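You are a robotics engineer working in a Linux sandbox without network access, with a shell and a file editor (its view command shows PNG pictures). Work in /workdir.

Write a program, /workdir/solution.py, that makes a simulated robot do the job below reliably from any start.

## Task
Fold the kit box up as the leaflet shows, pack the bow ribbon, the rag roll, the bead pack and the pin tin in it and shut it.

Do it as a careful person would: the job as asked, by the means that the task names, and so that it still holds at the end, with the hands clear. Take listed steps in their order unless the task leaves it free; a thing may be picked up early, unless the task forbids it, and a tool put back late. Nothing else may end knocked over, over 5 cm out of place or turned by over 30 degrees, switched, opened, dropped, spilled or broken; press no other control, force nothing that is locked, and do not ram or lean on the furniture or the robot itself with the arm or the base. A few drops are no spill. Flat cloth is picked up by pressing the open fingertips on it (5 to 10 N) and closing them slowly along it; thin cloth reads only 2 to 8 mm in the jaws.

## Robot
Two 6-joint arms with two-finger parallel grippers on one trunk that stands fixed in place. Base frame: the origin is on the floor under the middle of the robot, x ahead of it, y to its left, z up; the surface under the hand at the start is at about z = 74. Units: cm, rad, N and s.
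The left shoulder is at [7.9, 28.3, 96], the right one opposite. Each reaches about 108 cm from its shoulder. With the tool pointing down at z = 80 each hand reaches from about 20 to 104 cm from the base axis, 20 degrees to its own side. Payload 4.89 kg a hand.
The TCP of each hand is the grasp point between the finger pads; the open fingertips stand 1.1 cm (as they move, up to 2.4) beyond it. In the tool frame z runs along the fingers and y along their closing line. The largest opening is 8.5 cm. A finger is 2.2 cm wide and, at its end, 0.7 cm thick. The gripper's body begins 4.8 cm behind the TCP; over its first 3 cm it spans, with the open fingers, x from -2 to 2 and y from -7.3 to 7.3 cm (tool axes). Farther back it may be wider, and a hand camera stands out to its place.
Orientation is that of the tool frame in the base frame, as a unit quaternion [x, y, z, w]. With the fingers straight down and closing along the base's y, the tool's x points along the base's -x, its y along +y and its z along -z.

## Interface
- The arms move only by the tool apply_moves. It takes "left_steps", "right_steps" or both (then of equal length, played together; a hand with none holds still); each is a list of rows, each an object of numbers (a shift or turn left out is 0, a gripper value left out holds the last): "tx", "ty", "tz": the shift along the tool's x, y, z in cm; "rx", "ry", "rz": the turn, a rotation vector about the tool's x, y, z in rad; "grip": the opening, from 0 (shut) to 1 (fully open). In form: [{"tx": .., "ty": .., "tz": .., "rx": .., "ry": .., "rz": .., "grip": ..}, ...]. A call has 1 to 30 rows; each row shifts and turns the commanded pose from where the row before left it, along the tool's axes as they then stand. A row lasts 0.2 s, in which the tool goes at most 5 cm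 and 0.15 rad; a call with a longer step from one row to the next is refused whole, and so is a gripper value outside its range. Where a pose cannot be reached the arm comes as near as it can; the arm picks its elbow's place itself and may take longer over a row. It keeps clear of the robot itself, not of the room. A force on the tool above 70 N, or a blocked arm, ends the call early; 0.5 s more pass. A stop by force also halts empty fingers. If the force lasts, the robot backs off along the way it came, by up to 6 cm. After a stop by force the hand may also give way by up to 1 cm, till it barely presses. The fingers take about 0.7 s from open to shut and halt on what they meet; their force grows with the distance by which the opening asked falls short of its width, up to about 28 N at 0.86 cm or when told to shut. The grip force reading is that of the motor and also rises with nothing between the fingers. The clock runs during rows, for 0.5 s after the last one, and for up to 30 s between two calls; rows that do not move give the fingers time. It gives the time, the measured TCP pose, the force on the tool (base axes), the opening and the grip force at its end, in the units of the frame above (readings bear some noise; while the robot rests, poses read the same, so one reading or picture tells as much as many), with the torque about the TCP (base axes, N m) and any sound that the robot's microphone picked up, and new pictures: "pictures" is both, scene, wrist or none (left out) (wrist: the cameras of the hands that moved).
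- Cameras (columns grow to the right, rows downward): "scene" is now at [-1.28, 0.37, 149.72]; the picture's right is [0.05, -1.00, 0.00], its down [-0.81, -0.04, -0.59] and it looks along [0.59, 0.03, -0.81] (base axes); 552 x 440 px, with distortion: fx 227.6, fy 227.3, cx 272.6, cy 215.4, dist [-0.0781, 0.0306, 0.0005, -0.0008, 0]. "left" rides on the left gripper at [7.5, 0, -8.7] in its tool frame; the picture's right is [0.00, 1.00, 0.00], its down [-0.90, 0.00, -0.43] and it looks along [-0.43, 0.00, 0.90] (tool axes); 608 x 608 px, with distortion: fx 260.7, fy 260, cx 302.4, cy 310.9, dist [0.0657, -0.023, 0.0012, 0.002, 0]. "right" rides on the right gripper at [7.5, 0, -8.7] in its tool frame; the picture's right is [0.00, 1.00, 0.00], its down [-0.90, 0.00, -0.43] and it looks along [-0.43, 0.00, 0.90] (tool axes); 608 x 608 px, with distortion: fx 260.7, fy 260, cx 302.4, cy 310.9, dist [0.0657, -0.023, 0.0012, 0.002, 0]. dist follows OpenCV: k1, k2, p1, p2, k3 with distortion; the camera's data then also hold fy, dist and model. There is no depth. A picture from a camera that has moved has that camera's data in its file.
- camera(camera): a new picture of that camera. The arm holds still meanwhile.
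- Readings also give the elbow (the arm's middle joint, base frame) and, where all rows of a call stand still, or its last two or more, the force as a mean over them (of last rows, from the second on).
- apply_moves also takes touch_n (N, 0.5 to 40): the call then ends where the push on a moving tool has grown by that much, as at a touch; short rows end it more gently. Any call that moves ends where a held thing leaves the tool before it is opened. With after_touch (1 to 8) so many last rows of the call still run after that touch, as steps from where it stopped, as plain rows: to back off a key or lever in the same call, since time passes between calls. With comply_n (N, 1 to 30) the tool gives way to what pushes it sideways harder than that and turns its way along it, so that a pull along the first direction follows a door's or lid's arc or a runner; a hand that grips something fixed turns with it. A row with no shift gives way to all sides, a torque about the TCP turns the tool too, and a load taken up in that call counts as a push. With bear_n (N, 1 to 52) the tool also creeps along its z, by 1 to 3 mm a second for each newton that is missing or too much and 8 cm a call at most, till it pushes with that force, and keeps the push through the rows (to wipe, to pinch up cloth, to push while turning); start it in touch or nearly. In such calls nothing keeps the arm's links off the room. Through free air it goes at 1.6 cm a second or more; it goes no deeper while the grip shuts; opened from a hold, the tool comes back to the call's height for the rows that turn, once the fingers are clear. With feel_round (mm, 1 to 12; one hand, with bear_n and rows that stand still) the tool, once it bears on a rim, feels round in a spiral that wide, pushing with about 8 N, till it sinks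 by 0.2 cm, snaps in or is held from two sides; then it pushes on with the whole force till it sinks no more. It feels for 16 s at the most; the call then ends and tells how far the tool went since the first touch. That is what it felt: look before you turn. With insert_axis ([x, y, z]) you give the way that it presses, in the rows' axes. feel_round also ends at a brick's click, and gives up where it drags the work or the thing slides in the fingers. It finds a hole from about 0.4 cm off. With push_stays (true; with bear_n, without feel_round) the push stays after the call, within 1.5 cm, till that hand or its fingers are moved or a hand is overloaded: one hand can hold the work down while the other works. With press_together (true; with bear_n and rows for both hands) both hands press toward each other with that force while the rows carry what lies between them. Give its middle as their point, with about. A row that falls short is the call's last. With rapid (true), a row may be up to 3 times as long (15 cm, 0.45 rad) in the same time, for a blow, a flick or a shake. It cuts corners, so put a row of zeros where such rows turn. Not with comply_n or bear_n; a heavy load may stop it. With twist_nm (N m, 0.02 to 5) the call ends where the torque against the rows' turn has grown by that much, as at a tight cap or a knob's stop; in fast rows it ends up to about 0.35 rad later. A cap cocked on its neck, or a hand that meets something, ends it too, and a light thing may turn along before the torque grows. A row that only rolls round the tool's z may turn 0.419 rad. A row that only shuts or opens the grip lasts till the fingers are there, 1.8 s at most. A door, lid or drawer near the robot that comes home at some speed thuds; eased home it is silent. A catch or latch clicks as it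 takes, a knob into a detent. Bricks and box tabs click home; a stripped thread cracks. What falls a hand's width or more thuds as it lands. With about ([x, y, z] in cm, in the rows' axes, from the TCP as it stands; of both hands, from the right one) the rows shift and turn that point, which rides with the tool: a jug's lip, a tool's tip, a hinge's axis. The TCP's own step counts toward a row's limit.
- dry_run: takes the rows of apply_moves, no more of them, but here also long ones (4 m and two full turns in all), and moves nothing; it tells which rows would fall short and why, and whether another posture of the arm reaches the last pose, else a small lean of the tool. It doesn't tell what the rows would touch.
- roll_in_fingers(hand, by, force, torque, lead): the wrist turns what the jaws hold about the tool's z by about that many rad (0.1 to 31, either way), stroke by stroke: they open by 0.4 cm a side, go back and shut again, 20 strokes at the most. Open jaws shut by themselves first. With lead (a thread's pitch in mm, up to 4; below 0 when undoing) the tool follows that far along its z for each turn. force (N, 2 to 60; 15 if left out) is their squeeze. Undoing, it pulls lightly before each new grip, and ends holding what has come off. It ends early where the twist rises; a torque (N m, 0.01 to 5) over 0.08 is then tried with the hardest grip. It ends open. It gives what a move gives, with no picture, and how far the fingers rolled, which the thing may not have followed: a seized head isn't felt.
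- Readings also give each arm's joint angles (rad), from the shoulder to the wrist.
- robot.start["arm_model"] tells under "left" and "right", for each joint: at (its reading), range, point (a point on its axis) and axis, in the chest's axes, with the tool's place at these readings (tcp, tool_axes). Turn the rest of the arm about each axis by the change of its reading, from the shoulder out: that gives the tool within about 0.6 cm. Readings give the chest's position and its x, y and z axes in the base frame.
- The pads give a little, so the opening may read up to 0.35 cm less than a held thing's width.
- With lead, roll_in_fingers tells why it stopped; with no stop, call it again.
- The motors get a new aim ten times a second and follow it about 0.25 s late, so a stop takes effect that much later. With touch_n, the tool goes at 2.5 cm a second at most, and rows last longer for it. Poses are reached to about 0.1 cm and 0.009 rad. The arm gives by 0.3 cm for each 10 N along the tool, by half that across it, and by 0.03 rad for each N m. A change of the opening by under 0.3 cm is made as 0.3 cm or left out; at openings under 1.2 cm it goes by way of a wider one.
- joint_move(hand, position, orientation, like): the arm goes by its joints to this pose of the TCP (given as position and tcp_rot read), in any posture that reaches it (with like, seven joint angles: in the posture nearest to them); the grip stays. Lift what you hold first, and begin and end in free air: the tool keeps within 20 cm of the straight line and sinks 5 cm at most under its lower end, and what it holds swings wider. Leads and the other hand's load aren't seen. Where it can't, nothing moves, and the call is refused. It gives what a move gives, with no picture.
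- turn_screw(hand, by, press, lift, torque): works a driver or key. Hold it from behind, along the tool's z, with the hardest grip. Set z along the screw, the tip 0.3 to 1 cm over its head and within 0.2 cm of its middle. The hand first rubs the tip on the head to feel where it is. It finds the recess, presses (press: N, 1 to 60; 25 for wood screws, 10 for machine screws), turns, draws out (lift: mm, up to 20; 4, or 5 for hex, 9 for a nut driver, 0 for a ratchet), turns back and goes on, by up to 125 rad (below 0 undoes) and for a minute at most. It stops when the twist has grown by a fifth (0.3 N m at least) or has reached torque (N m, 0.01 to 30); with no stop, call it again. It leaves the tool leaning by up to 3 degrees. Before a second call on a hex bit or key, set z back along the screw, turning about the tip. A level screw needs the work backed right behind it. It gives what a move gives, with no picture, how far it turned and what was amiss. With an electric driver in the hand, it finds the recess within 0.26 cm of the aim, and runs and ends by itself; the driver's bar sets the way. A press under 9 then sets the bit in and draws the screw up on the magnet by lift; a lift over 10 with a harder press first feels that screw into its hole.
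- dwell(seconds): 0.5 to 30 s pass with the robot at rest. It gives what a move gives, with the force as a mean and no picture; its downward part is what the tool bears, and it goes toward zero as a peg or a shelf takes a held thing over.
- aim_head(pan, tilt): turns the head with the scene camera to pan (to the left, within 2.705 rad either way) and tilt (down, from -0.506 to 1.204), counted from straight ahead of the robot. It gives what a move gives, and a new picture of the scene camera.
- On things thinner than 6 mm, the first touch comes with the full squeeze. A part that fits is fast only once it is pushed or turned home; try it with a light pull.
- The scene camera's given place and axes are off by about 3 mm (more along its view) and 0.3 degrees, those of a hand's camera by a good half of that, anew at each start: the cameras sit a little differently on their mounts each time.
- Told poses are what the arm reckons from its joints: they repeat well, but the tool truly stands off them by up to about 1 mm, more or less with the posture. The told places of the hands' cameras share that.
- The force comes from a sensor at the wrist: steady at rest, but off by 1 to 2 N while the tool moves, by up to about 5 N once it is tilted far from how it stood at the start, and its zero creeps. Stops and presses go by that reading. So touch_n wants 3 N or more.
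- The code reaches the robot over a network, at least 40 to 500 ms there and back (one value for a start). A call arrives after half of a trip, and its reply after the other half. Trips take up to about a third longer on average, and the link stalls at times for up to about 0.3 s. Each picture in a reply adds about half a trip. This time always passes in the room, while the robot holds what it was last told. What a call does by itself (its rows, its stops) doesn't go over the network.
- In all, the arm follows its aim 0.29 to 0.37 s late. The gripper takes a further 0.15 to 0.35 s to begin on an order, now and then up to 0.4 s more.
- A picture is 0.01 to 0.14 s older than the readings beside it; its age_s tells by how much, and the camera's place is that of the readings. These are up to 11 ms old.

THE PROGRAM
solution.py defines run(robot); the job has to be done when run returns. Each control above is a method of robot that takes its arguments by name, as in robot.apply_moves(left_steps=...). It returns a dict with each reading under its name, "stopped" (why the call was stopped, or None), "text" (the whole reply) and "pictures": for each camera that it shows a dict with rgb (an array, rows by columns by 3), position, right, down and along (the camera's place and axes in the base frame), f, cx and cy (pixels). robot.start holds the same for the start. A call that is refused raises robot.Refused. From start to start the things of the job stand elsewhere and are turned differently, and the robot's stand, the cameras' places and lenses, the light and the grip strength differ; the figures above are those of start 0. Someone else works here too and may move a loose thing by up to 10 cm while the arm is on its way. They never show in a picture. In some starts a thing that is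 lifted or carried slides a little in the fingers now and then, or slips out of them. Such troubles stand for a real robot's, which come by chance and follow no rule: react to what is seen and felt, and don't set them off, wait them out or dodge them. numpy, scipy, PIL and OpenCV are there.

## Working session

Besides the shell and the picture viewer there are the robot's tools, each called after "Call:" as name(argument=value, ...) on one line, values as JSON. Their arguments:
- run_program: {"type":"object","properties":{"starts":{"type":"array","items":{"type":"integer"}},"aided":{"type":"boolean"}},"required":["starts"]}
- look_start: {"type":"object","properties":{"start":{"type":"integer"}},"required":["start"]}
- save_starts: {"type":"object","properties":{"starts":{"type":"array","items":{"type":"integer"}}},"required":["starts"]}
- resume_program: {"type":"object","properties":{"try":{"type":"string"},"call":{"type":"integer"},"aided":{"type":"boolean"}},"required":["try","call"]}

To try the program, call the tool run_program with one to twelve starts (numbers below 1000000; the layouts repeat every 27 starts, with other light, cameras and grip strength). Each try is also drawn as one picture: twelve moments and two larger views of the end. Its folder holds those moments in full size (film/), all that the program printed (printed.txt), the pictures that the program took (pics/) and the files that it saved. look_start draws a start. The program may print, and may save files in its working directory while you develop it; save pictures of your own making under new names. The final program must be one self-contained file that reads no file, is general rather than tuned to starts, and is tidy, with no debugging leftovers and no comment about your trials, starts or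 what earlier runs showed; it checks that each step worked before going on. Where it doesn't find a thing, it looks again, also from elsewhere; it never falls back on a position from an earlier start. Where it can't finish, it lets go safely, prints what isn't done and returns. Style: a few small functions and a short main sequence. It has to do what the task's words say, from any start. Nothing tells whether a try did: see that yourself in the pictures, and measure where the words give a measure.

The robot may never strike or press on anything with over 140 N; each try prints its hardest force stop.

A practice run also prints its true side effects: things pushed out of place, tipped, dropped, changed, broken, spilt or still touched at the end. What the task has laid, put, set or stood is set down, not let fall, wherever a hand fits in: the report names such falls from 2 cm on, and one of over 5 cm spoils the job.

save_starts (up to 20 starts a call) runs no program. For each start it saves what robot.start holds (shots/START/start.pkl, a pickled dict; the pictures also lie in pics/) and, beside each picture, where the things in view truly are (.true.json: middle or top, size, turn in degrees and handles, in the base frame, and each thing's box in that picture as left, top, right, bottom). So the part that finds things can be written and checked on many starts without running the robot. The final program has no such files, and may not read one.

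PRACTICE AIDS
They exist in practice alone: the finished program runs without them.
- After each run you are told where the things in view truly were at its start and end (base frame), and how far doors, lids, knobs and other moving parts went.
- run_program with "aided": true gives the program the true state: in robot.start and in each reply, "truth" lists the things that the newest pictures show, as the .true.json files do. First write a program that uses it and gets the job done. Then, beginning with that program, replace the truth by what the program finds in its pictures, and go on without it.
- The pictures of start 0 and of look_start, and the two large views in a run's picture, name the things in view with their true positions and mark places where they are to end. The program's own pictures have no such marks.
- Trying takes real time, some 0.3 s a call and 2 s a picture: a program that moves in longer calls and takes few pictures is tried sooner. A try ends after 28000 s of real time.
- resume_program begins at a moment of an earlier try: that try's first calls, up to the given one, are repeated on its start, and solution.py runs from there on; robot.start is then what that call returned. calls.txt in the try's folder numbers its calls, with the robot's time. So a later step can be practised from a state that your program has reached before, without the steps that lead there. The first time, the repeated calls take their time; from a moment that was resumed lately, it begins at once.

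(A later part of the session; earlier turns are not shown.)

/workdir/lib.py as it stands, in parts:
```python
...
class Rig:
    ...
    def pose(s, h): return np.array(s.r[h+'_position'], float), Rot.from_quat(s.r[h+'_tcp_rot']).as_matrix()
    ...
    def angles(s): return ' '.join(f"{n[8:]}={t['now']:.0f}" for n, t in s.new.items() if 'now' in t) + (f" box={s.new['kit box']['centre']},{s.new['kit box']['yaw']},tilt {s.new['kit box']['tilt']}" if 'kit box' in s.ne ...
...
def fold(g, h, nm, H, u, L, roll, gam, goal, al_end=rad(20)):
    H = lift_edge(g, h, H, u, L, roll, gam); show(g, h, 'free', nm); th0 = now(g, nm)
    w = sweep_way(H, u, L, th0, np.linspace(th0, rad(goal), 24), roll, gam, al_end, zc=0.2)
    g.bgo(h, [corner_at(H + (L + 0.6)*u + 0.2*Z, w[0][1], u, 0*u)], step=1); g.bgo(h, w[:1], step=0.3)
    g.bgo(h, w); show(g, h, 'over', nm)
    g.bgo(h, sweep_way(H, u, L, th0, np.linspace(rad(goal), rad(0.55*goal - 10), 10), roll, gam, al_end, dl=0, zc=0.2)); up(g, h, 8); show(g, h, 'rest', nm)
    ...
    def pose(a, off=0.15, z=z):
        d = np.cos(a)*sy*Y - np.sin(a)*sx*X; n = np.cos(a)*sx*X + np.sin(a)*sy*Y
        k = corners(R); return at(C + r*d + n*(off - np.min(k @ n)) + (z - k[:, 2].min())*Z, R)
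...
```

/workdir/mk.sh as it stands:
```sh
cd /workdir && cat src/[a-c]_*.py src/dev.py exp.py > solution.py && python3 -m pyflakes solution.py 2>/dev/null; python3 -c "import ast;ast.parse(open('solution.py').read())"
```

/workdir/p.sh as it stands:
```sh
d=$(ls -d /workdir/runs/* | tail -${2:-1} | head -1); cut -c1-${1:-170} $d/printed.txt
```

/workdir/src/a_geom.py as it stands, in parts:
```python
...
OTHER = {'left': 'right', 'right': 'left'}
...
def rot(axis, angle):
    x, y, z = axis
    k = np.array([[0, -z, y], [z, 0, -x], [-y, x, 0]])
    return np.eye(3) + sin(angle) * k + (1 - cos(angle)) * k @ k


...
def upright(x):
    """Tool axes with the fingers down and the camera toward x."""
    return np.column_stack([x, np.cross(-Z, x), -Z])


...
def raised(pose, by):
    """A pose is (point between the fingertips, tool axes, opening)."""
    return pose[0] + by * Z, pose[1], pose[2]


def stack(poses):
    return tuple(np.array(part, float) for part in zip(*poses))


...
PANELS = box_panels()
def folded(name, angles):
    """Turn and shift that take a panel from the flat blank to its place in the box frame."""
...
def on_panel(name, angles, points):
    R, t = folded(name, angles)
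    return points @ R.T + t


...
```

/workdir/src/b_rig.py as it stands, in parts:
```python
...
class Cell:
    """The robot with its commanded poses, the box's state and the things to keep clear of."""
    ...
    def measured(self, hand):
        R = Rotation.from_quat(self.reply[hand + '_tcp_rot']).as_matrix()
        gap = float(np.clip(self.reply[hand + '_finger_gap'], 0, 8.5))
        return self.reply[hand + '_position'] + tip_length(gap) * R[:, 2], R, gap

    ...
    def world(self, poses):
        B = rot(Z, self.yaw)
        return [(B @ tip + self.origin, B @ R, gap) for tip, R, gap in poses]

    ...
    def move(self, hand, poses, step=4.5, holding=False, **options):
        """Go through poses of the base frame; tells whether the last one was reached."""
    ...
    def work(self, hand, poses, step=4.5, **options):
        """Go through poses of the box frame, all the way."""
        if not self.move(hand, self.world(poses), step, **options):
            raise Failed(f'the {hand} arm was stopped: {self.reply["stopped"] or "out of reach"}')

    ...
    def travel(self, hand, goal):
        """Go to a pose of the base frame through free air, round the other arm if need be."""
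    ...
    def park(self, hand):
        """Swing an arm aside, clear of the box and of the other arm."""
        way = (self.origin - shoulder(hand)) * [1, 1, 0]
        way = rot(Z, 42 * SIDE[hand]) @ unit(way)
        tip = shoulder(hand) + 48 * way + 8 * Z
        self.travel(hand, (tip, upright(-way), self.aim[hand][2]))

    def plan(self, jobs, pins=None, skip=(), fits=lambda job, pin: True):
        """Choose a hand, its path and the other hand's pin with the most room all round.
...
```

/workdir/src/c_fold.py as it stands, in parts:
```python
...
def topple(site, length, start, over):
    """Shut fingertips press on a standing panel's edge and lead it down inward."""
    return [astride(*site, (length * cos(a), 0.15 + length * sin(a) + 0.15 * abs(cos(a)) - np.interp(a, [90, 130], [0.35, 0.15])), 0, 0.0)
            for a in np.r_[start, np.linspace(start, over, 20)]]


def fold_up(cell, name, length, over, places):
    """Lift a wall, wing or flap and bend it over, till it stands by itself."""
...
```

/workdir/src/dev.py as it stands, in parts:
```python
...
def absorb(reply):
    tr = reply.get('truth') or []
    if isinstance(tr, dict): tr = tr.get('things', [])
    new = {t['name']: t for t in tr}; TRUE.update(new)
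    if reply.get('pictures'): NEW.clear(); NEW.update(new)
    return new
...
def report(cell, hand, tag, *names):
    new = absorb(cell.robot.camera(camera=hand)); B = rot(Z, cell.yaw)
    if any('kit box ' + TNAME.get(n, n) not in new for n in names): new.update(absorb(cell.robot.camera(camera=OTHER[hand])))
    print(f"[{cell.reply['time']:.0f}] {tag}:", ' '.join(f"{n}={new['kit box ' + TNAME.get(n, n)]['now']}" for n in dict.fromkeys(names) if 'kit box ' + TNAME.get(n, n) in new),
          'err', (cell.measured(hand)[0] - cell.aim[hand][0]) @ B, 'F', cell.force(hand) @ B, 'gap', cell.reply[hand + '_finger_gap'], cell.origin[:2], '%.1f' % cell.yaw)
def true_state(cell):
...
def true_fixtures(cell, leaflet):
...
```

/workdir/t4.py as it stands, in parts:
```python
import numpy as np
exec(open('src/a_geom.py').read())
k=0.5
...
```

Call:
resume_program(try="042_start14", call=238, aided=true)

```text
start 14: the program ran to its end; ended at 582 s after 16 calls; force stops 0; side effects: kit is still touched; kit inner is still touched; picture: runs/043_start14/film.png
truly, at the start (base frame, cm): kit box middle [69.3, -9.6, 74.1], turned -134.0 degrees; bow ribbon middle [44.9, 9.8, 76.1], turned -54.0 degrees; kit box inside top [69.4, -9.7, 74.3], turned -134.0 degrees; rag roll middle [51.8, 14.8, 76.2], turned -54.0 degrees; bead pack middle [58.5, 19.6, 76.1], turned -54.0 degrees; pin tin middle [65.2, 24.4, 76.0], turned -54.0 degrees; kit box right front ear middle [52.0, -10.7, 74.1], turned to -0.0 degrees (shut 90.0, open 0.0); kit box right side middle [60.4, -18.8, 74.1], turned to -0.0 degrees (shut 90.0, open 0.0); kit box front wall middle [60.8, -1.4, 74.1], turned to -0.0 degrees (shut 90.0, open 0.0); kit box wall top middle [58.6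, 0.7, 74.1], turned to -0.0 degrees (shut 90.0, open 0.0); kit box right back ear middle [68.9, -26.9, 74.1], turned to 0.0 degrees (shut 90.0, open 0.0); goods board middle [55.1, 17.1, 74.4], turned -54.0 degrees; kit box inner wall middle [56.5, 2.7, 74.1], turned to -0.0 degrees (shut 90.0, open 0.0); kit box back wall middle [77.8, -17.8, 74.1], turned to -0.0 degrees (shut 90.0, open 0.0); kit box left front ear middle [69.7, 7.8, 74.1], turned to -0.0 degrees (shut 90.0, open 0.0); kit box left side middle [78.2, -0.3, 74.1], turned to 0.0 degrees (shut 90.0, open 0.0)
truly, at the end (base frame, cm): kit box middle [67.5, -10.3, 74.1], turned -132.0 degrees; bow ribbon middle [44.9, 9.8, 76.1], turned -54.0 degrees; kit box inside top [67.6, -10.4, 74.3], turned -132.0 degrees; rag roll middle [51.8, 14.8, 76.2], turned -54.0 degrees; bead pack middle [58.5, 19.6, 76.1], turned -54.0 degrees; pin tin middle [65.2, 24.4, 76.0], turned -54.0 degrees; kit box front wall middle [60.7, -4.1, 76.8], turned to 89.0 degrees (shut 90.0, open 0.0); kit box inner wall middle [61.7, -5.1, 77.4], turned to 107.7 degrees (shut 90.0, open 0.0); kit box wall top middle [60.9, -4.3, 79.7], turned to 51.7 degrees (shut 90.0, open 0.0); kit box left side middle [74.4, -2.7, 76.8], turned to 87.4 degrees (shut 90.0, open 0.0); kit box right side middle [60.6, -17.9, 76.8], turned to 87.3 degrees (shut 90.0, open 0.0); kit box right back ear middle [69.5, -22.1, 76.9], turned to 77.8 degrees (shut 90.0, open 0.0); kit box back wall middle [76.2, -18.3, 74.1], turned to 0.0 degrees (shut 90.0, open 0.0); kit box left back ear middle [83.1, -10.6, 76.8], turned to -0.8 degrees (shut 90.0, open 0.0); goods board middle [55.1, 17.1, 74.4], turned -54.0 degrees; kit box lid middle [84.6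, -25.9, 74.1], turned to -0.0 degrees (shut 90.0, open 0.0)
truly, parts that move: kit box right front ear turns from 90 (shut) to 0 (open) degrees: -0 at the start, -0 to 110.5 on the way, 89.5 at the end; kit box right side turns from 90 (shut) to 0 (open) degrees: -0 at the start, -0 to 88 on the way, 87.3 at the end; kit box front wall turns from 90 (shut) to 0 (open) degrees: -0 at the start, -0 to 95 on the way, 89 at the end; kit box wall top turns from 90 (shut) to 0 (open) degrees: -0 at the start, -0 to 62.4 on the way, 51.7 at the end; kit box right back ear turns from 90 (shut) to 0 (open) degrees: 0 at the start, 0 to 78.3 on the way, 77.8 at the end; kit box inner wall turns from 90 (shut) to 0 (open) degrees: -0 at the start, -0 to 121 on the way, 107.7 at the end; kit box back wall turns from 90 (shut) to 0 (open) degrees: -0 at the start, -0.7 to -0 on the way, 0 at the end; kit box left front ear turns from 90 (shut) to 0 (open) degrees: -0 at the start, -0 to 110.6 on the way, 89.5 at the end
[-0.15 -8.83  2.39]
[565] push 20.7: front=90.5 top=60.5 inner=119.1 left front ear=90.0 left side=87.9 err [-0.14  0.01  0.83] F [ 0.86 -4.22 25.9 ] gap 0.92 [ 67.71 -10.6 ] -132.3
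[568] push 21.4: front=90.5 top=60.8 inner=118.7 left front ear=90.0 left side=87.9 err [-0.18  0.04  0.89] F [ 1.15 -4.23 26.5 ] gap 0.92 [ 67.71 -10.6 ] -132.3
[570] push 20.9: front=90.4 top=61.0 inner=118.5 left front ear=90.0 left side=88.0 err [-0.22  0.01  0.91] F [ 0.39 -3.84 27.  ] gap 0.92 [ 67.71 -10.6 ] -132.3
[572] push 21.2: front=90.4 top=61.3 inner=118.3 left front ear=90.0 left side=88.0 err [-0.25  0.04  0.93] F [ 0.8  -4.14 26.9 ] gap 0.92 [ 67.71 -10.6 ] -132.3
[575] push 21.6: front=90.4 top=61.8 inner=117.9 left front ear=89.9 left side=88.0 err [-0.26  0.02  0.93] F [ 0.37 -4.12 26.6 ] gap 0.92 [ 67.71 -10.6 ] -132.3
[577] push 21.2: front=90.4 top=62.4 inner=117.3 left front ear=89.9 left side=88.0 err [-0.26  0.04  0.95] F [-1.18 -2.56 27.  ] gap 0.92 [ 67.71 -10.6 ] -132.3
[580]   rest: front=89.0 top=51.7 inner=107.7 left front ear=89.5 left side=87.4 right side=87.3 err [ 0.04  0.09 -0.23] F [ 0.99 -0.05  3.6 ] gap 3.56 [ 67.71 -10.6 ] -132.3
```

```bash
cd /workdir && python - <<'E'
s=open('src/a_geom.py').read()
s=s.replace('''def stack(poses):''','''def gaping(pose, gap):
    return pose[0], pose[1], gap


def backed(pose, by):
    return pose[0] - by * pose[1][:, 2], pose[1], pose[2]


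def turned(pose, point, axis, angle):
    R = rot(axis, angle)
    return point + R @ (pose[0] - point), R @ pose[1], pose[2]


def stack(poses):''')
open('src/a_geom.py','w').write(s)
s=open('src/c_fold.py').read()
s+='''

def ear_grip(name, angles, turn, camera):
    """Jaws on an ear's faces, with the fingers along its crease."""
    _, crease, way, _ = PANELS[name]
    out = np.sign(crease[0]) * X
    R, t = folded(name, {**angles, name: turn})
    x = camera * way
    grip = R @ (np.array([12.75 * out[0], crease[1], 0.15]) + 4.6 * way) + t, R @ np.column_stack([x, np.cross(-out, x), -out]), 0.0
    return grip


def fold_ear(cell, name, over=150):
    start, side = cell.angles[name], PANELS[name][0]
    corner = PANELS[name][1] * Y + PANELS[side][1] * X
    jobs = []
    for camera in (1, -1):
        path = [ear_grip(name, cell.angles, a, camera) for a in np.linspace(start, over, 24)]
        jobs.append((0, [backed(gaping(path[0], 3), 7)] + path[::4] + path[-1:], path))
    hand, (_, (above, *_), path), _ = cell.plan(jobs, skip=[name, side])
    cell.park(OTHER[hand])
    cell.travel(hand, cell.world([above])[0])
    cell.work(hand, [gaping(path[0], 3)] + path[:1] * 5, step=2)
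    lifted = [raised(turned(pose, corner, X, 1.5 * np.sign(corner[1])), 0.25) for pose in path]
    cell.work(hand, lifted)
    report(cell, hand, 'roll', name, side)
    end = int(np.interp(85, [start, over], [0, 23]))
    free = gaping(path[end], 3)
    cell.work(hand, lifted[:end:-1] + [path[end]] + [free] * 4 + [backed(free, 7)])
    report(cell, hand, '   rest', name, side); true_state(cell)


def tip_over(cell, over=99):
    """Hold a side wall and tip the box forward, so that the table folds the front wall."""
    jobs = []
    for name, camera, lean in itertools.product(('left side', 'right side'), (1, -1), (35, 45, 55, 65)):
        _, crease, way, _ = PANELS[name]
        R, t = folded(name, cell.angles)
        x = camera * Y
        grip = R @ (crease + 2.8 * way) + t, R @ np.column_stack([x, np.cross(-way, x), -way]), 0.0
        grip = turned(grip, backed(grip, 1.2)[0], R @ Z * np.sign(R[0, 2]), -lean)
        path = [raised(turned(grip, PANELS['front'][1], X, a), 0.05) for a in np.linspace(0, over, 26)]
        above = gaping((grip[0] + 6 * R @ way, *grip[1:]), 3)
        jobs.append((abs(lean - 45) / 30, [above] + path[::5], path))
    hand, (_, (above, *_), path), _ = cell.plan(jobs, skip=PANELS)
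    cell.park(OTHER[hand])
    cell.travel(hand, cell.world([above])[0])
    cell.work(hand, [gaping(path[0], 3)] + path[:1] * 5, step=2)
    cell.work(hand, path)
    report(cell, hand, 'tipped', *ROLL)
    cell.work(hand, path[::-1] + [gaping(path[0], 3)] * 4 + [above])
    report(cell, hand, '   rest', *ROLL); true_state(cell)


ROLL = ('front', 'top', 'inner')


def on_inner(front, top, inner, along, lift):
    return on_panel('inner', dict(zip(ROLL, (front, top, inner))), np.array([0, -15.14 - along, -lift]))


def finger_on(state, camera):
    """state: the three creases, distance along the inner wall, lift off it, lean, gap, finger (-1 outer, 1 inner)."""
    *place, lean, gap, finger = state
    turn = rot(X, -lean)
    return on_inner(*place) - finger * gap / 2 * turn @ Y, turn @ upright(camera * X), gap


def gripping(front, top, inner, along, gap=0):
    return front, top, inner, along, -0.15, front + top + inner - 90, gap, 0


def squeezing(front, top, inner, less):
    """One fingertip on the inner wall and one on the front wall, equally far from their fold."""
    span = on_inner(front, top, inner, 3.5, 0) - on_panel('front', {'front': front}, np.array([0, -11, 0]))
    return front, top, inner, 3.5, -0.2, -np.degrees(np.arctan2(span[2], span[1])), np.linalg.norm(span) - less, 1


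def through(keys, camera, n):
    keys = np.array(keys, float)
    return [finger_on(s, camera) for a, b in zip(keys, keys[1:]) for s in np.linspace(a, b, n + 1)[1:]]
'''
open('src/c_fold.py','w').write(s)
E
cat > exp.py <<'E'
LEAD, SINK, TILT, EDGE = 0.4, 0.5, 146, 1.7
def run(robot):
    cell = Cell(robot); absorb(robot.start); absorb(robot.camera(camera='scene')); true_state(cell); true_fixtures(cell, (103.5, 10.9, -40))
    print(cell.origin, cell.yaw)
    for name in ('left side', 'right side'):
        fold_up(cell, name, 5.35, 161, (0, -3, 3))
    for name in ('left front ear', 'right front ear', 'left back ear', 'right back ear'):
        try: fold_ear(cell, name)
        except Failed as e: print(e)
    tip_over(cell)
E
sh mk.sh
```

```text
(no output)
```

Call:
run_program(starts=[14], aided=true)

```text
start 14: the program ran to its end; ended at 234 s after 85 calls; force stops 0; side effects: none; picture: runs/044_start14/film.png
truly, at the start (base frame, cm): kit box middle [69.3, -9.6, 74.1], turned -134.0 degrees; bow ribbon middle [44.9, 9.8, 76.1], turned -54.0 degrees; kit box inside top [69.4, -9.7, 74.3], turned -134.0 degrees; rag roll middle [51.8, 14.8, 76.2], turned -54.0 degrees; bead pack middle [58.5, 19.6, 76.1], turned -54.0 degrees; pin tin middle [65.2, 24.4, 76.0], turned -54.0 degrees; kit box right front ear middle [52.0, -10.7, 74.1], turned to -0.0 degrees (shut 90.0, open 0.0); kit box right side middle [60.4, -18.8, 74.1], turned to -0.0 degrees (shut 90.0, open 0.0); kit box front wall middle [60.8, -1.4, 74.1], turned to -0.0 degrees (shut 90.0, open 0.0); kit box wall top middle [58.6, 0.7, 74.1], turned to -0.0 degrees (shut 90.0, open 0.0); kit box right back ear middle [68.9, -26.9, 74.1], turned to 0.0 degrees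 (shut 90.0, open 0.0); goods board middle [55.1, 17.1, 74.4], turned -54.0 degrees; kit box inner wall middle [56.5, 2.7, 74.1], turned to -0.0 degrees (shut 90.0, open 0.0); kit box back wall middle [77.8, -17.8, 74.1], turned to -0.0 degrees (shut 90.0, open 0.0); kit box left front ear middle [69.7, 7.8, 74.1], turned to -0.0 degrees (shut 90.0, open 0.0); kit box left side middle [78.2, -0.3, 74.1], turned to 0.0 degrees (shut 90.0, open 0.0)
truly, at the end (base frame, cm): kit box middle [68.9, -9.6, 74.2], turned -131.0 degrees; bow ribbon middle [44.9, 9.8, 76.1], turned -54.0 degrees; kit box inside top [69.0, -9.7, 74.3], turned -131.0 degrees; rag roll middle [51.8, 14.8, 76.2], turned -54.0 degrees; bead pack middle [58.5, 19.6, 76.1], turned -54.0 degrees; pin tin middle [65.2, 24.4, 76.0], turned -54.0 degrees; kit box right side middle [61.8, -17.8, 76.7], turned to 74.6 degrees (shut 90.0, open 0.0); kit box right back ear middle [70.7, -21.7, 77.5], turned to 80.9 degrees (shut 90.0, open 0.0); kit box right front ear middle [56.5, -9.6, 77.5], turned to 79.8 degrees (shut 90.0, open 0.0); kit box front wall middle [60.4, -2.4, 76.0], turned to 44.5 degrees (shut 90.0, open 0.0); kit box back wall middle [77.8, -17.3, 74.2], turned to -0.0 degrees (shut 90.0, open 0.0); kit box wall top middle [58.8, -1.0, 78.1], turned to 1.1 degrees (shut 90.0, open 0.0); kit box inner wall middle [57.3, 0.3, 80.3], turned to 1.2 degrees (shut 90.0, open 0.0); kit box left front ear middle [67.1, 2.7, 77.5], turned to 79.5 degrees (shut 90.0, open 0.0); kit box right lid wing middle [79.0, -33.8, 74.2], turned to 0.1 degrees (shut 90.0, open 0.0); kit box left side middle [76.0, -1.3, 76.7], turned to 72.7 degrees (shut 90.0, open 0.0)
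truly, parts that move: kit box right front ear turns from 90 (shut) to 0 (open) degrees: -0 at the start, -5.1 to 150.1 on the way, 79.8 at the end; kit box right side turns from 90 (shut) to 0 (open) degrees: -0 at the start, -0 to 139.1 on the way, 74.6 at the end; kit box front wall turns from 90 (shut) to 0 (open) degrees: -0 at the start, -0 to 91.1 on the way, 44.5 at the end; kit box wall top turns from 90 (shut) to 0 (open) degrees: -0 at the start, -0 to 1.1 on the way, 1.1 at the end; kit box right back ear turns from 90 (shut) to 0 (open) degrees: 0 at the start, -5.2 to 149.7 on the way, 80.9 at the end; kit box inner wall turns from 90 (shut) to 0 (open) degrees: -0 at the start, -0 to 1.3 on the way, 1.2 at the end; kit box back wall turns from 90 (shut) to 0 (open) degrees: -0 at the start, -1.4 to 1.1 on the way, -0 at the end; kit box left front ear turns from 90 (shut) to 0 (open) degrees: -0 at the start, -4.9 to 149.5 on the way, 79.5 at the end
3  0.4 ] F [-3.26 -0.04  8.  ] gap 0.48 [ 68.82 -10.1 ] -133.2
[63]      rest: left side=75.2 err [0.05 0.01 0.09] F [-0.28  0.15 -1.3 ] gap 4.0 [ 68.82 -10.1 ] -133.2
[71] toppled: left side=75.2 err [0.09 0.04 0.1 ] F [-0.64 -0.05 -0.2 ] gap 0.0 [ 68.76 -10.18] -133.2
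[75]      rest: left side=75.2 err [0.04 0.01 0.14] F [ 0.23  0.49 -0.8 ] gap 0.0 [ 68.76 -10.18] -133.2
   plan left room 1.4
[87] stroke: right side=31.0 err [-0.01  0.13  0.81] F [-0.35 -1.97 11.5 ] gap 7.08 [ 68.67 -10.31] -133.1
[90]      rest: right side=11.2 err [0.08 0.01 0.11] F [-0.15 -0.14 -0.6 ] gap 8.47 [ 68.67 -10.31] -133.1
[98] stroke: right side=43.1 err [-0.06  0.12  0.83] F [-0.13  0.29 12.  ] gap 6.84 [ 68.74 -10.25] -133.1
[101]      rest: right side=19.3 err [0.04 0.03 0.06] F [-0.01 -0.42 -0.4 ] gap 8.51 [ 68.74 -10.25] -133.1
[115] scooped f 12.0: right side=85.3 err [ 0.1  -0.    0.33] F [ 1.17 -0.95  3.4 ] gap 0.4 [ 68.82 -10.16] -133.3
[120] tilted: right side=139.1 err [0.06 0.05 0.43] F [ 1.89 -3.03  4.6 ] gap 0.48 [ 68.82 -10.16] -133.3
[125]      rest: right side=75.4 err [0.01 0.   0.21] F [-0.07  0.07 -0.6 ] gap 4.0 [ 68.82 -10.16] -133.3
[133] toppled: right side=75.4 err [0.05 0.01 0.15] F [ 0.51  0.62 -0.1 ] gap 0.0 [ 68.83 -10.09] -133.3
[137]      rest: right side=75.4 err [0.05 0.01 0.15] F [ 0.08  0.21 -0.7 ] gap 0.0 [ 68.83 -10.09] -133.3
   plan left room 5.6
[152] roll: left front ear=149.5 left side=75.2 err [0.09 0.04 0.22] F [0.5  0.06 0.3 ] gap 0.29 [ 68.86 -10.06] -133.2
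[157]    rest: left front ear=80.8 left side=74.4 err [0.1  0.05 0.21] F [ 0.22  0.35 -1.2 ] gap 2.99 [ 68.86 -10.06] -133.2
   plan left room 5.6
[173] roll: right front ear=150.1 right side=76.1 err [0.09 0.17 0.26] F [-0.16 -0.42  2.1 ] gap 0.33 [ 68.93 -10.21] -132.6
[179]    rest: right front ear=80.9 right side=75.2 err [0.06 0.07 0.27] F [-0.71  0.03  0.2 ] gap 2.99 [ 68.93 -10.21] -132.6
   plan right room -3.9
no way to place the hands
   plan right room 5.6
[198] roll: right back ear=149.7 right side=75.9 err [-0.04 -0.09  0.06] F [-0.39  0.87  1.4 ] gap 0.29 [ 69.04 -10.27] -132.6
[204]    rest: right back ear=81.1 right side=75.1 err [-0.09 -0.01  0.02] F [-0.62  0.38  0.2 ] gap 2.99 [ 69.04 -10.27] -132.6
   plan right room 3.5
[223] tipped: front=91.1 top=1.1 inner=1.3 err [-0.19 -0.02  0.47] F [1.63 1.48 7.5 ] gap 0.33 [ 68.99 -10.17] -132.2
[233]    rest: front=44.5 top=1.1 inner=1.2 err [-0.25 -0.06  0.09] F [-0.33  2.   -0.5 ] gap 2.99 [ 68.99 -10.17] -132.2
```

```bash
cd /workdir && sh p.sh 200; tail -2 $(ls -d runs/* | tail -1)/calls.txt
```

```text
[69.3  -9.59 74.  ] -133.93637942907284
   plan left room 1.4
[16] stroke: left side=28.1 err [0.01 0.1  0.85] F [-2.23 -2.15 15.2 ] gap 7.15 [69.3  -9.59] -133.9
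[19]      rest: left side=9.7 err [-0.02  0.02  0.09] F [-0.35 -0.06 -0.7 ] gap 8.51 [69.3  -9.59] -133.9
[26] stroke: left side=38.8 err [0.02 0.12 0.87] F [-2.87 -1.92 14.9 ] gap 6.93 [69.21 -9.67] -133.8
[29]      rest: left side=16.0 err [0.04 0.02 0.11] F [-0.14  0.29 -0.6 ] gap 8.51 [69.21 -9.67] -133.8
[36] stroke: left side=45.8 err [-0.11  0.12  0.85] F [-5.23  0.28 15.1 ] gap 6.71 [69.03 -9.83] -133.5
[39]      rest: left side=20.7 err [-0.   -0.01  0.02] F [-0.07  0.21 -0.6 ] gap 8.51 [69.03 -9.83] -133.5
[53] scooped f 11.8: left side=84.5 err [-0.05  0.03  0.3 ] F [-1.48  0.12  3.4 ] gap 0.44 [ 68.82 -10.1 ] -133.2
[57] tilted: left side=139.0 err [-0.01  0.03  0.4 ] F [-3.26 -0.04  8.  ] gap 0.48 [ 68.82 -10.1 ] -133.2
[63]      rest: left side=75.2 err [0.05 0.01 0.09] F [-0.28  0.15 -1.3 ] gap 4.0 [ 68.82 -10.1 ] -133.2
[71] toppled: left side=75.2 err [0.09 0.04 0.1 ] F [-0.64 -0.05 -0.2 ] gap 0.0 [ 68.76 -10.18] -133.2
[75]      rest: left side=75.2 err [0.04 0.01 0.14] F [ 0.23  0.49 -0.8 ] gap 0.0 [ 68.76 -10.18] -133.2
   plan left room 1.4
[87] stroke: right side=31.0 err [-0.01  0.13  0.81] F [-0.35 -1.97 11.5 ] gap 7.08 [ 68.67 -10.31] -133.1
[90]      rest: right side=11.2 err [0.08 0.01 0.11] F [-0.15 -0.14 -0.6 ] gap 8.47 [ 68.67 -10.31] -133.1
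[98] stroke: right side=43.1 err [-0.06  0.12  0.83] F [-0.13  0.29 12.  ] gap 6.84 [ 68.74 -10.25] -133.1
[101]      rest: right side=19.3 err [0.04 0.03 0.06] F [-0.01 -0.42 -0.4 ] gap 8.51 [ 68.74 -10.25] -133.1
[115] scooped f 12.0: right side=85.3 err [ 0.1  -0.    0.33] F [ 1.17 -0.95  3.4 ] gap 0.4 [ 68.82 -10.16] -133.3
[120] tilted: right side=139.1 err [0.06 0.05 0.43] F [ 1.89 -3.03  4.6 ] gap 0.48 [ 68.82 -10.16] -133.3
[125]      rest: right side=75.4 err [0.01 0.   0.21] F [-0.07  0.07 -0.6 ] gap 4.0 [ 68.82 -10.16] -133.3
[133] toppled: right side=75.4 err [0.05 0.01 0.15] F [ 0.51  0.62 -0.1 ] gap 0.0 [ 68.83 -10.09] -133.3
[137]      rest: right side=75.4 err [0.05 0.01 0.15] F [ 0.08  0.21 -0.7 ] gap 0.0 [ 68.83 -10.09] -133.3
   plan left room 5.6
[152] roll: left front ear=149.5 left side=75.2 err [0.09 0.04 0.22] F [0.5  0.06 0.3 ] gap 0.29 [ 68.86 -10.06] -133.2
[157]    rest: left front ear=80.8 left side=74.4 err [0.1  0.05 0.21] F [ 0.22  0.35 -1.2 ] gap 2.99 [ 68.86 -10.06] -133.2
   plan left room 5.6
[173] roll: right front ear=150.1 right side=76.1 err [0.09 0.17 0.26] F [-0.16 -0.42  2.1 ] gap 0.33 [ 68.93 -10.21] -132.6
[179]    rest: right front ear=80.9 right side=75.2 err [0.06 0.07 0.27] F [-0.71  0.03  0.2 ] gap 2.99 [ 68.93 -10.21] -132.6
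   plan right room -3.9
no way to place the hands
   plan right room 5.6
[198] roll: right back ear=149.7 right side=75.9 err [-0.04 -0.09  0.06] F [-0.39  0.87  1.4 ] gap 0.29 [ 69.04 -10.27] -132.6
[204]    rest: right back ear=81.1 right side=75.1 err [-0.09 -0.01  0.02] F [-0.62  0.38  0.2 ] gap 2.99 [ 69.04 -10.27] -132.6
   plan right room 3.5
[223] tipped: front=91.1 top=1.1 inner=1.3 err [-0.19 -0.02  0.47] F [1.63 1.48 7.5 ] gap 0.33 [ 68.99 -10.17] -132.2
[233]    rest: front=44.5 top=1.1 inner=1.2 err [-0.25 -0.06  0.09] F [-0.33  2.   -0.5 ] gap 2.99 [ 68.99 -10.17] -132.2
84 232.6 s apply_moves
85 233.1 s camera
```

```bash
cd /workdir && sed -n 18,30p runs/044*/calls.txt; cat > exp.py <<'E'
LEAD, SINK, TILT, EDGE = 0.4, 0.5, 146, 1.7
def run(robot):
    cell = Cell(robot); absorb(robot.start); absorb(robot.camera(camera='scene')); true_state(cell); true_fixtures(cell, (103.5, 10.9, -40))
    print(cell.origin, cell.yaw, cell.angles['left side'])
    hand = 'left'; name = 'left side'
    _, middle, u, _ = PANELS[name]
    R = rot(Z, -cell.yaw) @ cell.measured(hand)[1]; print(R)
    site = middle, u, upright(np.sign(R[1, 0]) * Y)
    poses = [raised(p, -0.3) for p in topple(site, 5.35, 75, 161)]
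    cell.work(hand, [raised(poses[0], 3)] * 4 + [raised(poses[0], 1.0)], step=2)
    report(cell, hand, 'above', name)
    for a, b in ((0, 2), (2, 5), (5, 9), (9, 15), (15, 21)):
        cell.move(hand, cell.world(poses[a:b])); report(cell, hand, 'topple', name)
    cell.move(hand, cell.world([raised(p, 0.5) for p in poses[:4:-2]] + [raised(poses[0], 6)]))
    report(cell, hand, '     rest', name)
E
sh mk.sh
```

```text
18 39.4 s camera
19 41.7 s apply_moves
20 51.5 s apply_moves
21 53.3 s apply_moves
22 53.7 s camera
23 57.4 s apply_moves
24 57.9 s camera
25 62.6 s apply_moves
26 63.1 s camera
27 65.6 s apply_moves
28 70.9 s apply_moves
29 71.3 s camera
30 74.7 s apply_moves
```

Call:
resume_program(try="044_start14", call=26, aided=true)

```text
start 14: the program ran to its end; ended at 84 s after 15 calls; force stops 0; side effects: none; picture: runs/045_start14/film.png
truly, at the start (base frame, cm): kit box middle [69.3, -9.6, 74.1], turned -134.0 degrees; bow ribbon middle [44.9, 9.8, 76.1], turned -54.0 degrees; kit box inside top [69.4, -9.7, 74.3], turned -134.0 degrees; rag roll middle [51.8, 14.8, 76.2], turned -54.0 degrees; bead pack middle [58.5, 19.6, 76.1], turned -54.0 degrees; pin tin middle [65.2, 24.4, 76.0], turned -54.0 degrees; kit box right front ear middle [52.0, -10.7, 74.1], turned to -0.0 degrees (shut 90.0, open 0.0); kit box right side middle [60.4, -18.8, 74.1], turned to -0.0 degrees (shut 90.0, open 0.0); kit box front wall middle [60.8, -1.4, 74.1], turned to -0.0 degrees (shut 90.0, open 0.0); kit box wall top middle [58.6, 0.7, 74.1], turned to -0.0 degrees (shut 90.0, open 0.0); kit box right back ear middle [68.9, -26.9, 74.1], turned to 0.0 degrees (shut 90.0, open 0.0); goods board middle [55.1, 17.1, 74.4], turned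 -54.0 degrees; kit box inner wall middle [56.5, 2.7, 74.1], turned to -0.0 degrees (shut 90.0, open 0.0); kit box back wall middle [77.8, -17.8, 74.1], turned to -0.0 degrees (shut 90.0, open 0.0); kit box left front ear middle [69.7, 7.8, 74.1], turned to -0.0 degrees (shut 90.0, open 0.0); kit box left side middle [78.2, -0.3, 74.1], turned to 0.0 degrees (shut 90.0, open 0.0)
truly, at the end (base frame, cm): kit box middle [68.1, -11.2, 74.1], turned -132.0 degrees; bow ribbon middle [44.9, 9.8, 76.1], turned -54.0 degrees; kit box inside top [68.3, -11.3, 74.3], turned -132.0 degrees; rag roll middle [51.8, 14.8, 76.2], turned -54.0 degrees; bead pack middle [58.5, 19.6, 76.1], turned -54.0 degrees; kit box left side middle [75.1, -3.5, 76.8], turned to 83.6 degrees (shut 90.0, open 0.0); kit box left back ear middle [84.1, -11.0, 76.7], turned to -9.4 degrees (shut 90.0, open 0.0); kit box left front ear middle [66.7, 4.7, 76.7], turned to -9.3 degrees (shut 90.0, open 0.0); kit box back wall middle [76.9, -19.1, 74.1], turned to -0.0 degrees (shut 90.0, open 0.0); kit box front wall middle [59.3, -3.3, 74.2], turned to 0.1 degrees (shut 90.0, open 0.0); kit box wall top middle [57.1, -1.3, 74.2], turned to 0.0 degrees (shut 90.0, open 0.0); kit box inner wall middle [54.9, 0.7, 74.2], turned to 0.0 degrees (shut 90.0, open 0.0); kit box left lid wing middle [93.4, -18.2, 74.2], turned to 0.0 degrees (shut 90.0, open 0.0); kit box right side middle [59.5, -20.7, 74.2], turned to 0.1 degrees (shut 90.0, open 0.0); box leaflet middle [103.5, 10.9, 87.3], turned -40.0 degrees; kit box lid middle [85.3, -26.7, 74.1], turned to 0.0 degrees (shut 90.0, open 0.0)
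truly, parts that move: kit box right front ear turns from 90 (shut) to 0 (open) degrees: -0 at the start, -0 to 0.3 on the way, 0.3 at the end; kit box right side turns from 90 (shut) to 0 (open) degrees: -0 at the start, -0 to 0.1 on the way, 0.1 at the end; kit box front wall turns from 90 (shut) to 0 (open) degrees: -0 at the start, -0 to 0.2 on the way, 0.1 at the end; kit box wall top turns from 90 (shut) to 0 (open) degrees: -0 at the start, -0 to -0 on the way, 0 at the end; kit box right back ear turns from 90 (shut) to 0 (open) degrees: 0 at the start, 0 to 0.2 on the way, 0.2 at the end; kit box inner wall turns from 90 (shut) to 0 (open) degrees: -0 at the start, -0 to -0 on the way, 0 at the end; kit box back wall turns from 90 (shut) to 0 (open) degrees: -0 at the start, -0 to 0.1 on the way, -0 at the end; kit box left front ear turns from 90 (shut) to 0 (open) degrees: -0 at the start, -18.3 to -0 on the way, -9.3 at the end
[ 68.76 -10.18  74.  ] -133.23918314614485 75.2
[[-0. -1. -0.]
 [-1.  0.  0.]
 [-0.  0. -1.]]
[66] above: left side=75.2 err [-0.01 -0.04  0.03] F [-0.27  0.29  0.2 ] gap 0.0 [ 68.76 -10.18] -133.2
[68] topple: left side=71.9 err [-0.13  0.    0.37] F [-2.02 -1.35  7.  ] gap 0.0 [ 68.76 -10.18] -133.2
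[71] topple: left side=85.4 err [-0.16  0.01  0.44] F [-2.27 -2.55  8.8 ] gap 0.0 [ 68.76 -10.18] -133.2
[73] topple: left side=104.5 err [-0.08  0.03  0.41] F [-0.63 -2.24  6.7 ] gap 0.0 [ 68.76 -10.18] -133.2
[76] topple: left side=135.2 err [-0.11  0.03  0.16] F [-1.69  0.33  3.6 ] gap 0.0 [ 68.76 -10.18] -133.2
[79] topple: left side=146.1 err [-0.45  0.13  1.58] F [-7.25 -3.53 27.5 ] gap 0.0 [ 68.76 -10.18] -133.2
[83]      rest: left side=83.6 err [-0.11 -0.04 -0.03] F [-0.54  0.72 -0.9 ] gap 0.0 [ 68.76 -10.18] -133.2
```

```bash
cd /workdir && python -c "
import cv2,numpy as np,glob
d=sorted(glob.glob('runs/*'))[-1]
f=sorted(glob.glob(d+'/pics/*left.png'))[-7:-1]
ims=[cv2.imread(n)[200:500,150:450] for n in f]
cv2.imwrite('m1.png',cv2.resize(np.vstack([np.hstack(ims[:3]),np.hstack(ims[3:])]),None,fx=1.5,fy=1.5))"
```

```text
(no output)
```

View /workdir/m1.png

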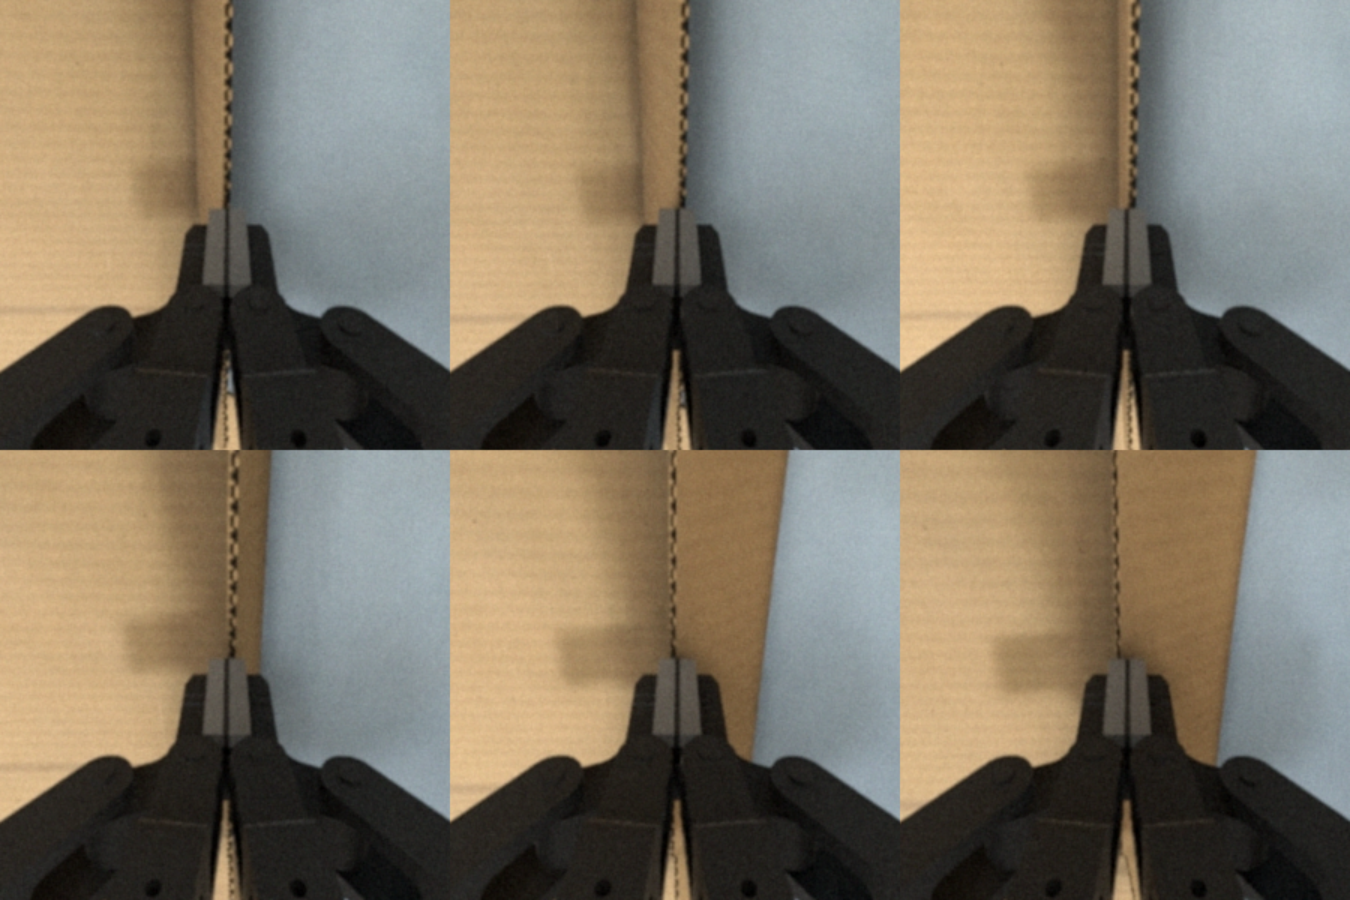

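```bash
cd /workdir && cat > exp.py <<'E'
LEAD, SINK, TILT, EDGE = 0.4, 0.5, 146, 1.7
def run(robot):
    cell = Cell(robot); absorb(robot.start); absorb(robot.camera(camera='scene')); true_state(cell); true_fixtures(cell, (103.5, 10.9, -40))
    hand = 'left'; name = 'left side'
    _, middle, u, _ = PANELS[name]
    R = rot(Z, -cell.yaw) @ cell.measured(hand)[1]
    site = middle, u, upright(np.sign(R[1, 0]) * Y)
    for over, wait in ((138, 0), (138, 30), (138, 0), (150, 0), (150, 30), (165, 0), (175, 0)):
        poses = [raised(p, -0.3) for p in topple(site, 5.35, cell.angles[name], over)]
        cell.work(hand, [raised(poses[0], 3)] * 4 + [raised(poses[0], 1.0)], step=2)
        cell.move(hand, cell.world(poses)); report(cell, hand, f'topple {over}', name, 'left front ear')
        if wait:
            cell.reply = robot.dwell(seconds=wait); report(cell, hand, 'waited', name)
        cell.move(hand, cell.world([raised(p, 0.5) for p in poses[:4:-2]] + [raised(poses[0], 6)]))
        report(cell, hand, '     rest', name, 'left front ear'); true_state(cell)
E
sh mk.sh
```

```text
(no output)
```

Call:
resume_program(try="044_start14", call=26, aided=true)

```text
start 14: the program ran to its end; ended at 213 s after 40 calls; force stops 0; side effects: none; picture: runs/046_start14/film.png
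truly, at the start (base frame, cm): kit box middle [69.3, -9.6, 74.1], turned -134.0 degrees; bow ribbon middle [44.9, 9.8, 76.1], turned -54.0 degrees; kit box inside top [69.4, -9.7, 74.3], turned -134.0 degrees; rag roll middle [51.8, 14.8, 76.2], turned -54.0 degrees; bead pack middle [58.5, 19.6, 76.1], turned -54.0 degrees; pin tin middle [65.2, 24.4, 76.0], turned -54.0 degrees; kit box right front ear middle [52.0, -10.7, 74.1], turned to -0.0 degrees (shut 90.0, open 0.0); kit box right side middle [60.4, -18.8, 74.1], turned to -0.0 degrees (shut 90.0, open 0.0); kit box front wall middle [60.8, -1.4, 74.1], turned to -0.0 degrees (shut 90.0, open 0.0); kit box wall top middle [58.6, 0.7, 74.1], turned to -0.0 degrees (shut 90.0, open 0.0); kit box right back ear middle [68.9, -26.9, 74.1], turned to 0.0 degrees (shut 90.0, open 0.0); goods board middle [55.1, 17.1, 74.4], turned -54.0 degrees; kit box inner wall middle [56.5, 2.7, 74.1], turned to -0.0 degrees (shut 90.0, open 0.0); kit box back wall middle [77.8, -17.8, 74.1], turned to -0.0 degrees (shut 90.0, open 0.0); kit box left front ear middle [69.7, 7.8, 74.1], turned to -0.0 degrees (shut 90.0, open 0.0); kit box left side middle [78.2, -0.3, 74.1], turned to 0.0 degrees (shut 90.0, open 0.0)
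truly, at the end (base frame, cm): kit box middle [63.4, -18.9, 74.1], turned -123.0 degrees; bow ribbon middle [44.9, 9.8, 76.1], turned -54.0 degrees; kit box inside top [63.6, -19.0, 74.3], turned -123.0 degrees; rag roll middle [51.8, 14.8, 76.2], turned -54.0 degrees; bead pack middle [58.5, 19.6, 76.1], turned -54.0 degrees; kit box left side middle [68.9, -10.4, 76.8], turned to 91.0 degrees (shut 90.0, open 0.0); kit box left back ear middle [79.2, -15.5, 76.8], turned to -26.7 degrees (shut 90.0, open 0.0); kit box left front ear middle [60.0, -3.1, 76.8], turned to -26.6 degrees (shut 90.0, open 0.0); kit box back wall middle [73.4, -25.3, 74.1], turned to -0.0 degrees (shut 90.0, open 0.0); kit box front wall middle [53.5, -12.5, 74.2], turned to 0.3 degrees (shut 90.0, open 0.0); kit box wall top middle [51.0, -10.9, 74.2], turned to -0.0 degrees (shut 90.0, open 0.0); kit box inner wall middle [48.5, -9.3, 74.2], turned to -0.0 degrees (shut 90.0, open 0.0); kit box left lid wing middle [89.6, -21.7, 74.2], turned to 0.0 degrees (shut 90.0, open 0.0); kit box right side middle [56.5, -29.7, 74.2], turned to 0.0 degrees (shut 90.0, open 0.0); kit box lid middle [82.9, -31.4, 74.1], turned to 0.0 degrees (shut 90.0, open 0.0); kit box right back ear middle [66.4, -36.0, 74.2], turned to 0.1 degrees (shut 90.0, open 0.0)
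truly, parts that move: kit box right front ear turns from 90 (shut) to 0 (open) degrees: -0 at the start, -0 to 0.2 on the way, 0.1 at the end; kit box right side turns from 90 (shut) to 0 (open) degrees: -0 at the start, -0 to -0 on the way, 0 at the end; kit box front wall turns from 90 (shut) to 0 (open) degrees: -0 at the start, -0 to 0.6 on the way, 0.3 at the end; kit box wall top turns from 90 (shut) to 0 (open) degrees: -0 at the start, -0 to -0 on the way, -0 at the end; kit box right back ear turns from 90 (shut) to 0 (open) degrees: 0 at the start, 0 to 0.2 on the way, 0.1 at the end; kit box inner wall turns from 90 (shut) to 0 (open) degrees: -0 at the start, -0 to -0 on the way, -0 at the end; kit box back wall turns from 90 (shut) to 0 (open) degrees: -0 at the start, -0 to 0.1 on the way, -0 at the end; kit box left front ear turns from 90 (shut) to 0 (open) degrees: -0 at the start, -38.6 to -0 on the way, -26.6 at the end
[72] topple 138: left side=137.5 left front ear=-3.4 err [-0.14  0.04  0.31] F [-2.29 -0.78  5.1 ] gap 0.0 [ 68.77 -10.18] -133.2
[76]      rest: left side=78.2 left front ear=-1.0 err [-0.01 -0.05 -0.01] F [ 0.    0.14 -0.3 ] gap 0.0 [ 68.77 -10.18] -133.2
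[84] topple 138: left side=137.5 left front ear=-3.4 err [-0.15  0.05  0.29] F [-2.91 -0.23  5.3 ] gap 0.0 [ 68.24 -10.9 ] -132.6
[116] waited: left side=138.7 err [-0.11  0.05  0.25] F [-1.7  -0.07  4.6 ] gap 0.0 [ 68.24 -10.9 ] -132.6
[120]      rest: left side=82.0 left front ear=-0.8 err [-0.05  0.   -0.01] F [ 0.   0.  -0.9] gap 0.0 [ 68.24 -10.9 ] -132.6
[128] topple 138: left side=137.9 left front ear=-3.9 err [-0.18  0.04  0.29] F [-2.88  0.51  5.4 ] gap 0.0 [ 67.73 -11.56] -131.9
[132]      rest: left side=82.0 left front ear=-1.0 err [-0.07 -0.02  0.05] F [-0.14  0.01 -0.7 ] gap 0.0 [ 67.73 -11.56] -131.9
[140] topple 150: left side=143.0 left front ear=-12.0 err [-0.33  0.12  0.87] F [-5.34 -0.95 15.7 ] gap 0.0 [ 66.61 -13.11] -130.0
[144]      rest: left side=84.0 left front ear=-3.6 err [-0.1  -0.06  0.06] F [-0.41  0.18 -0.6 ] gap 0.0 [ 66.61 -13.11] -130.0
[152] topple 150: left side=143.3 left front ear=-13.6 err [-0.23  0.14  0.76] F [-2.67 -1.63 12.6 ] gap 0.0 [ 65.77 -14.3 ] -128.8
[184] waited: left side=145.7 err [-0.16  0.13  0.48] F [-1.83  0.2   8.  ] gap 0.0 [ 65.77 -14.3 ] -128.8
[188]      rest: left side=87.0 left front ear=-9.8 err [-0.16 -0.05 -0.  ] F [ 0.47  0.38 -0.9 ] gap 0.0 [ 65.77 -14.3 ] -128.8
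[196] topple 165: left side=149.2 left front ear=-27.5 err [-0.4   0.13  1.52] F [-7.07 -6.93 27.3 ] gap 0.0 [ 64.74 -16.09] -126.3
[200]      rest: left side=88.6 left front ear=-14.3 err [-0.18  0.01  0.06] F [-0.2  0.1 -0.5] gap 0.0 [ 64.74 -16.09] -126.3
[209] topple 175: left side=153.1 left front ear=-38.6 err [-0.3   0.31  2.2 ] F [-5.8  -7.27 39.6 ] gap 0.0 [ 63.95 -17.5 ] -124.5
[212]      rest: left side=91.0 left front ear=-26.6 err [-0.19 -0.02  0.07] F [-0.17  0.25 -0.9 ] gap 0.0 [ 63.95 -17.5 ] -124.5
```

```bash
cd /workdir && sh p.sh 200
```

```text
[72] topple 138: left side=137.5 left front ear=-3.4 err [-0.14  0.04  0.31] F [-2.29 -0.78  5.1 ] gap 0.0 [ 68.77 -10.18] -133.2
[76]      rest: left side=78.2 left front ear=-1.0 err [-0.01 -0.05 -0.01] F [ 0.    0.14 -0.3 ] gap 0.0 [ 68.77 -10.18] -133.2
[84] topple 138: left side=137.5 left front ear=-3.4 err [-0.15  0.05  0.29] F [-2.91 -0.23  5.3 ] gap 0.0 [ 68.24 -10.9 ] -132.6
[116] waited: left side=138.7 err [-0.11  0.05  0.25] F [-1.7  -0.07  4.6 ] gap 0.0 [ 68.24 -10.9 ] -132.6
[120]      rest: left side=82.0 left front ear=-0.8 err [-0.05  0.   -0.01] F [ 0.   0.  -0.9] gap 0.0 [ 68.24 -10.9 ] -132.6
[128] topple 138: left side=137.9 left front ear=-3.9 err [-0.18  0.04  0.29] F [-2.88  0.51  5.4 ] gap 0.0 [ 67.73 -11.56] -131.9
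[132]      rest: left side=82.0 left front ear=-1.0 err [-0.07 -0.02  0.05] F [-0.14  0.01 -0.7 ] gap 0.0 [ 67.73 -11.56] -131.9
[140] topple 150: left side=143.0 left front ear=-12.0 err [-0.33  0.12  0.87] F [-5.34 -0.95 15.7 ] gap 0.0 [ 66.61 -13.11] -130.0
[144]      rest: left side=84.0 left front ear=-3.6 err [-0.1  -0.06  0.06] F [-0.41  0.18 -0.6 ] gap 0.0 [ 66.61 -13.11] -130.0
[152] topple 150: left side=143.3 left front ear=-13.6 err [-0.23  0.14  0.76] F [-2.67 -1.63 12.6 ] gap 0.0 [ 65.77 -14.3 ] -128.8
[184] waited: left side=145.7 err [-0.16  0.13  0.48] F [-1.83  0.2   8.  ] gap 0.0 [ 65.77 -14.3 ] -128.8
[188]      rest: left side=87.0 left front ear=-9.8 err [-0.16 -0.05 -0.  ] F [ 0.47  0.38 -0.9 ] gap 0.0 [ 65.77 -14.3 ] -128.8
[196] topple 165: left side=149.2 left front ear=-27.5 err [-0.4   0.13  1.52] F [-7.07 -6.93 27.3 ] gap 0.0 [ 64.74 -16.09] -126.3
[200]      rest: left side=88.6 left front ear=-14.3 err [-0.18  0.01  0.06] F [-0.2  0.1 -0.5] gap 0.0 [ 64.74 -16.09] -126.3
[209] topple 175: left side=153.1 left front ear=-38.6 err [-0.3   0.31  2.2 ] F [-5.8  -7.27 39.6 ] gap 0.0 [ 63.95 -17.5 ] -124.5
[212]      rest: left side=91.0 left front ear=-26.6 err [-0.19 -0.02  0.07] F [-0.17  0.25 -0.9 ] gap 0.0 [ 63.95 -17.5 ] -124.5
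```

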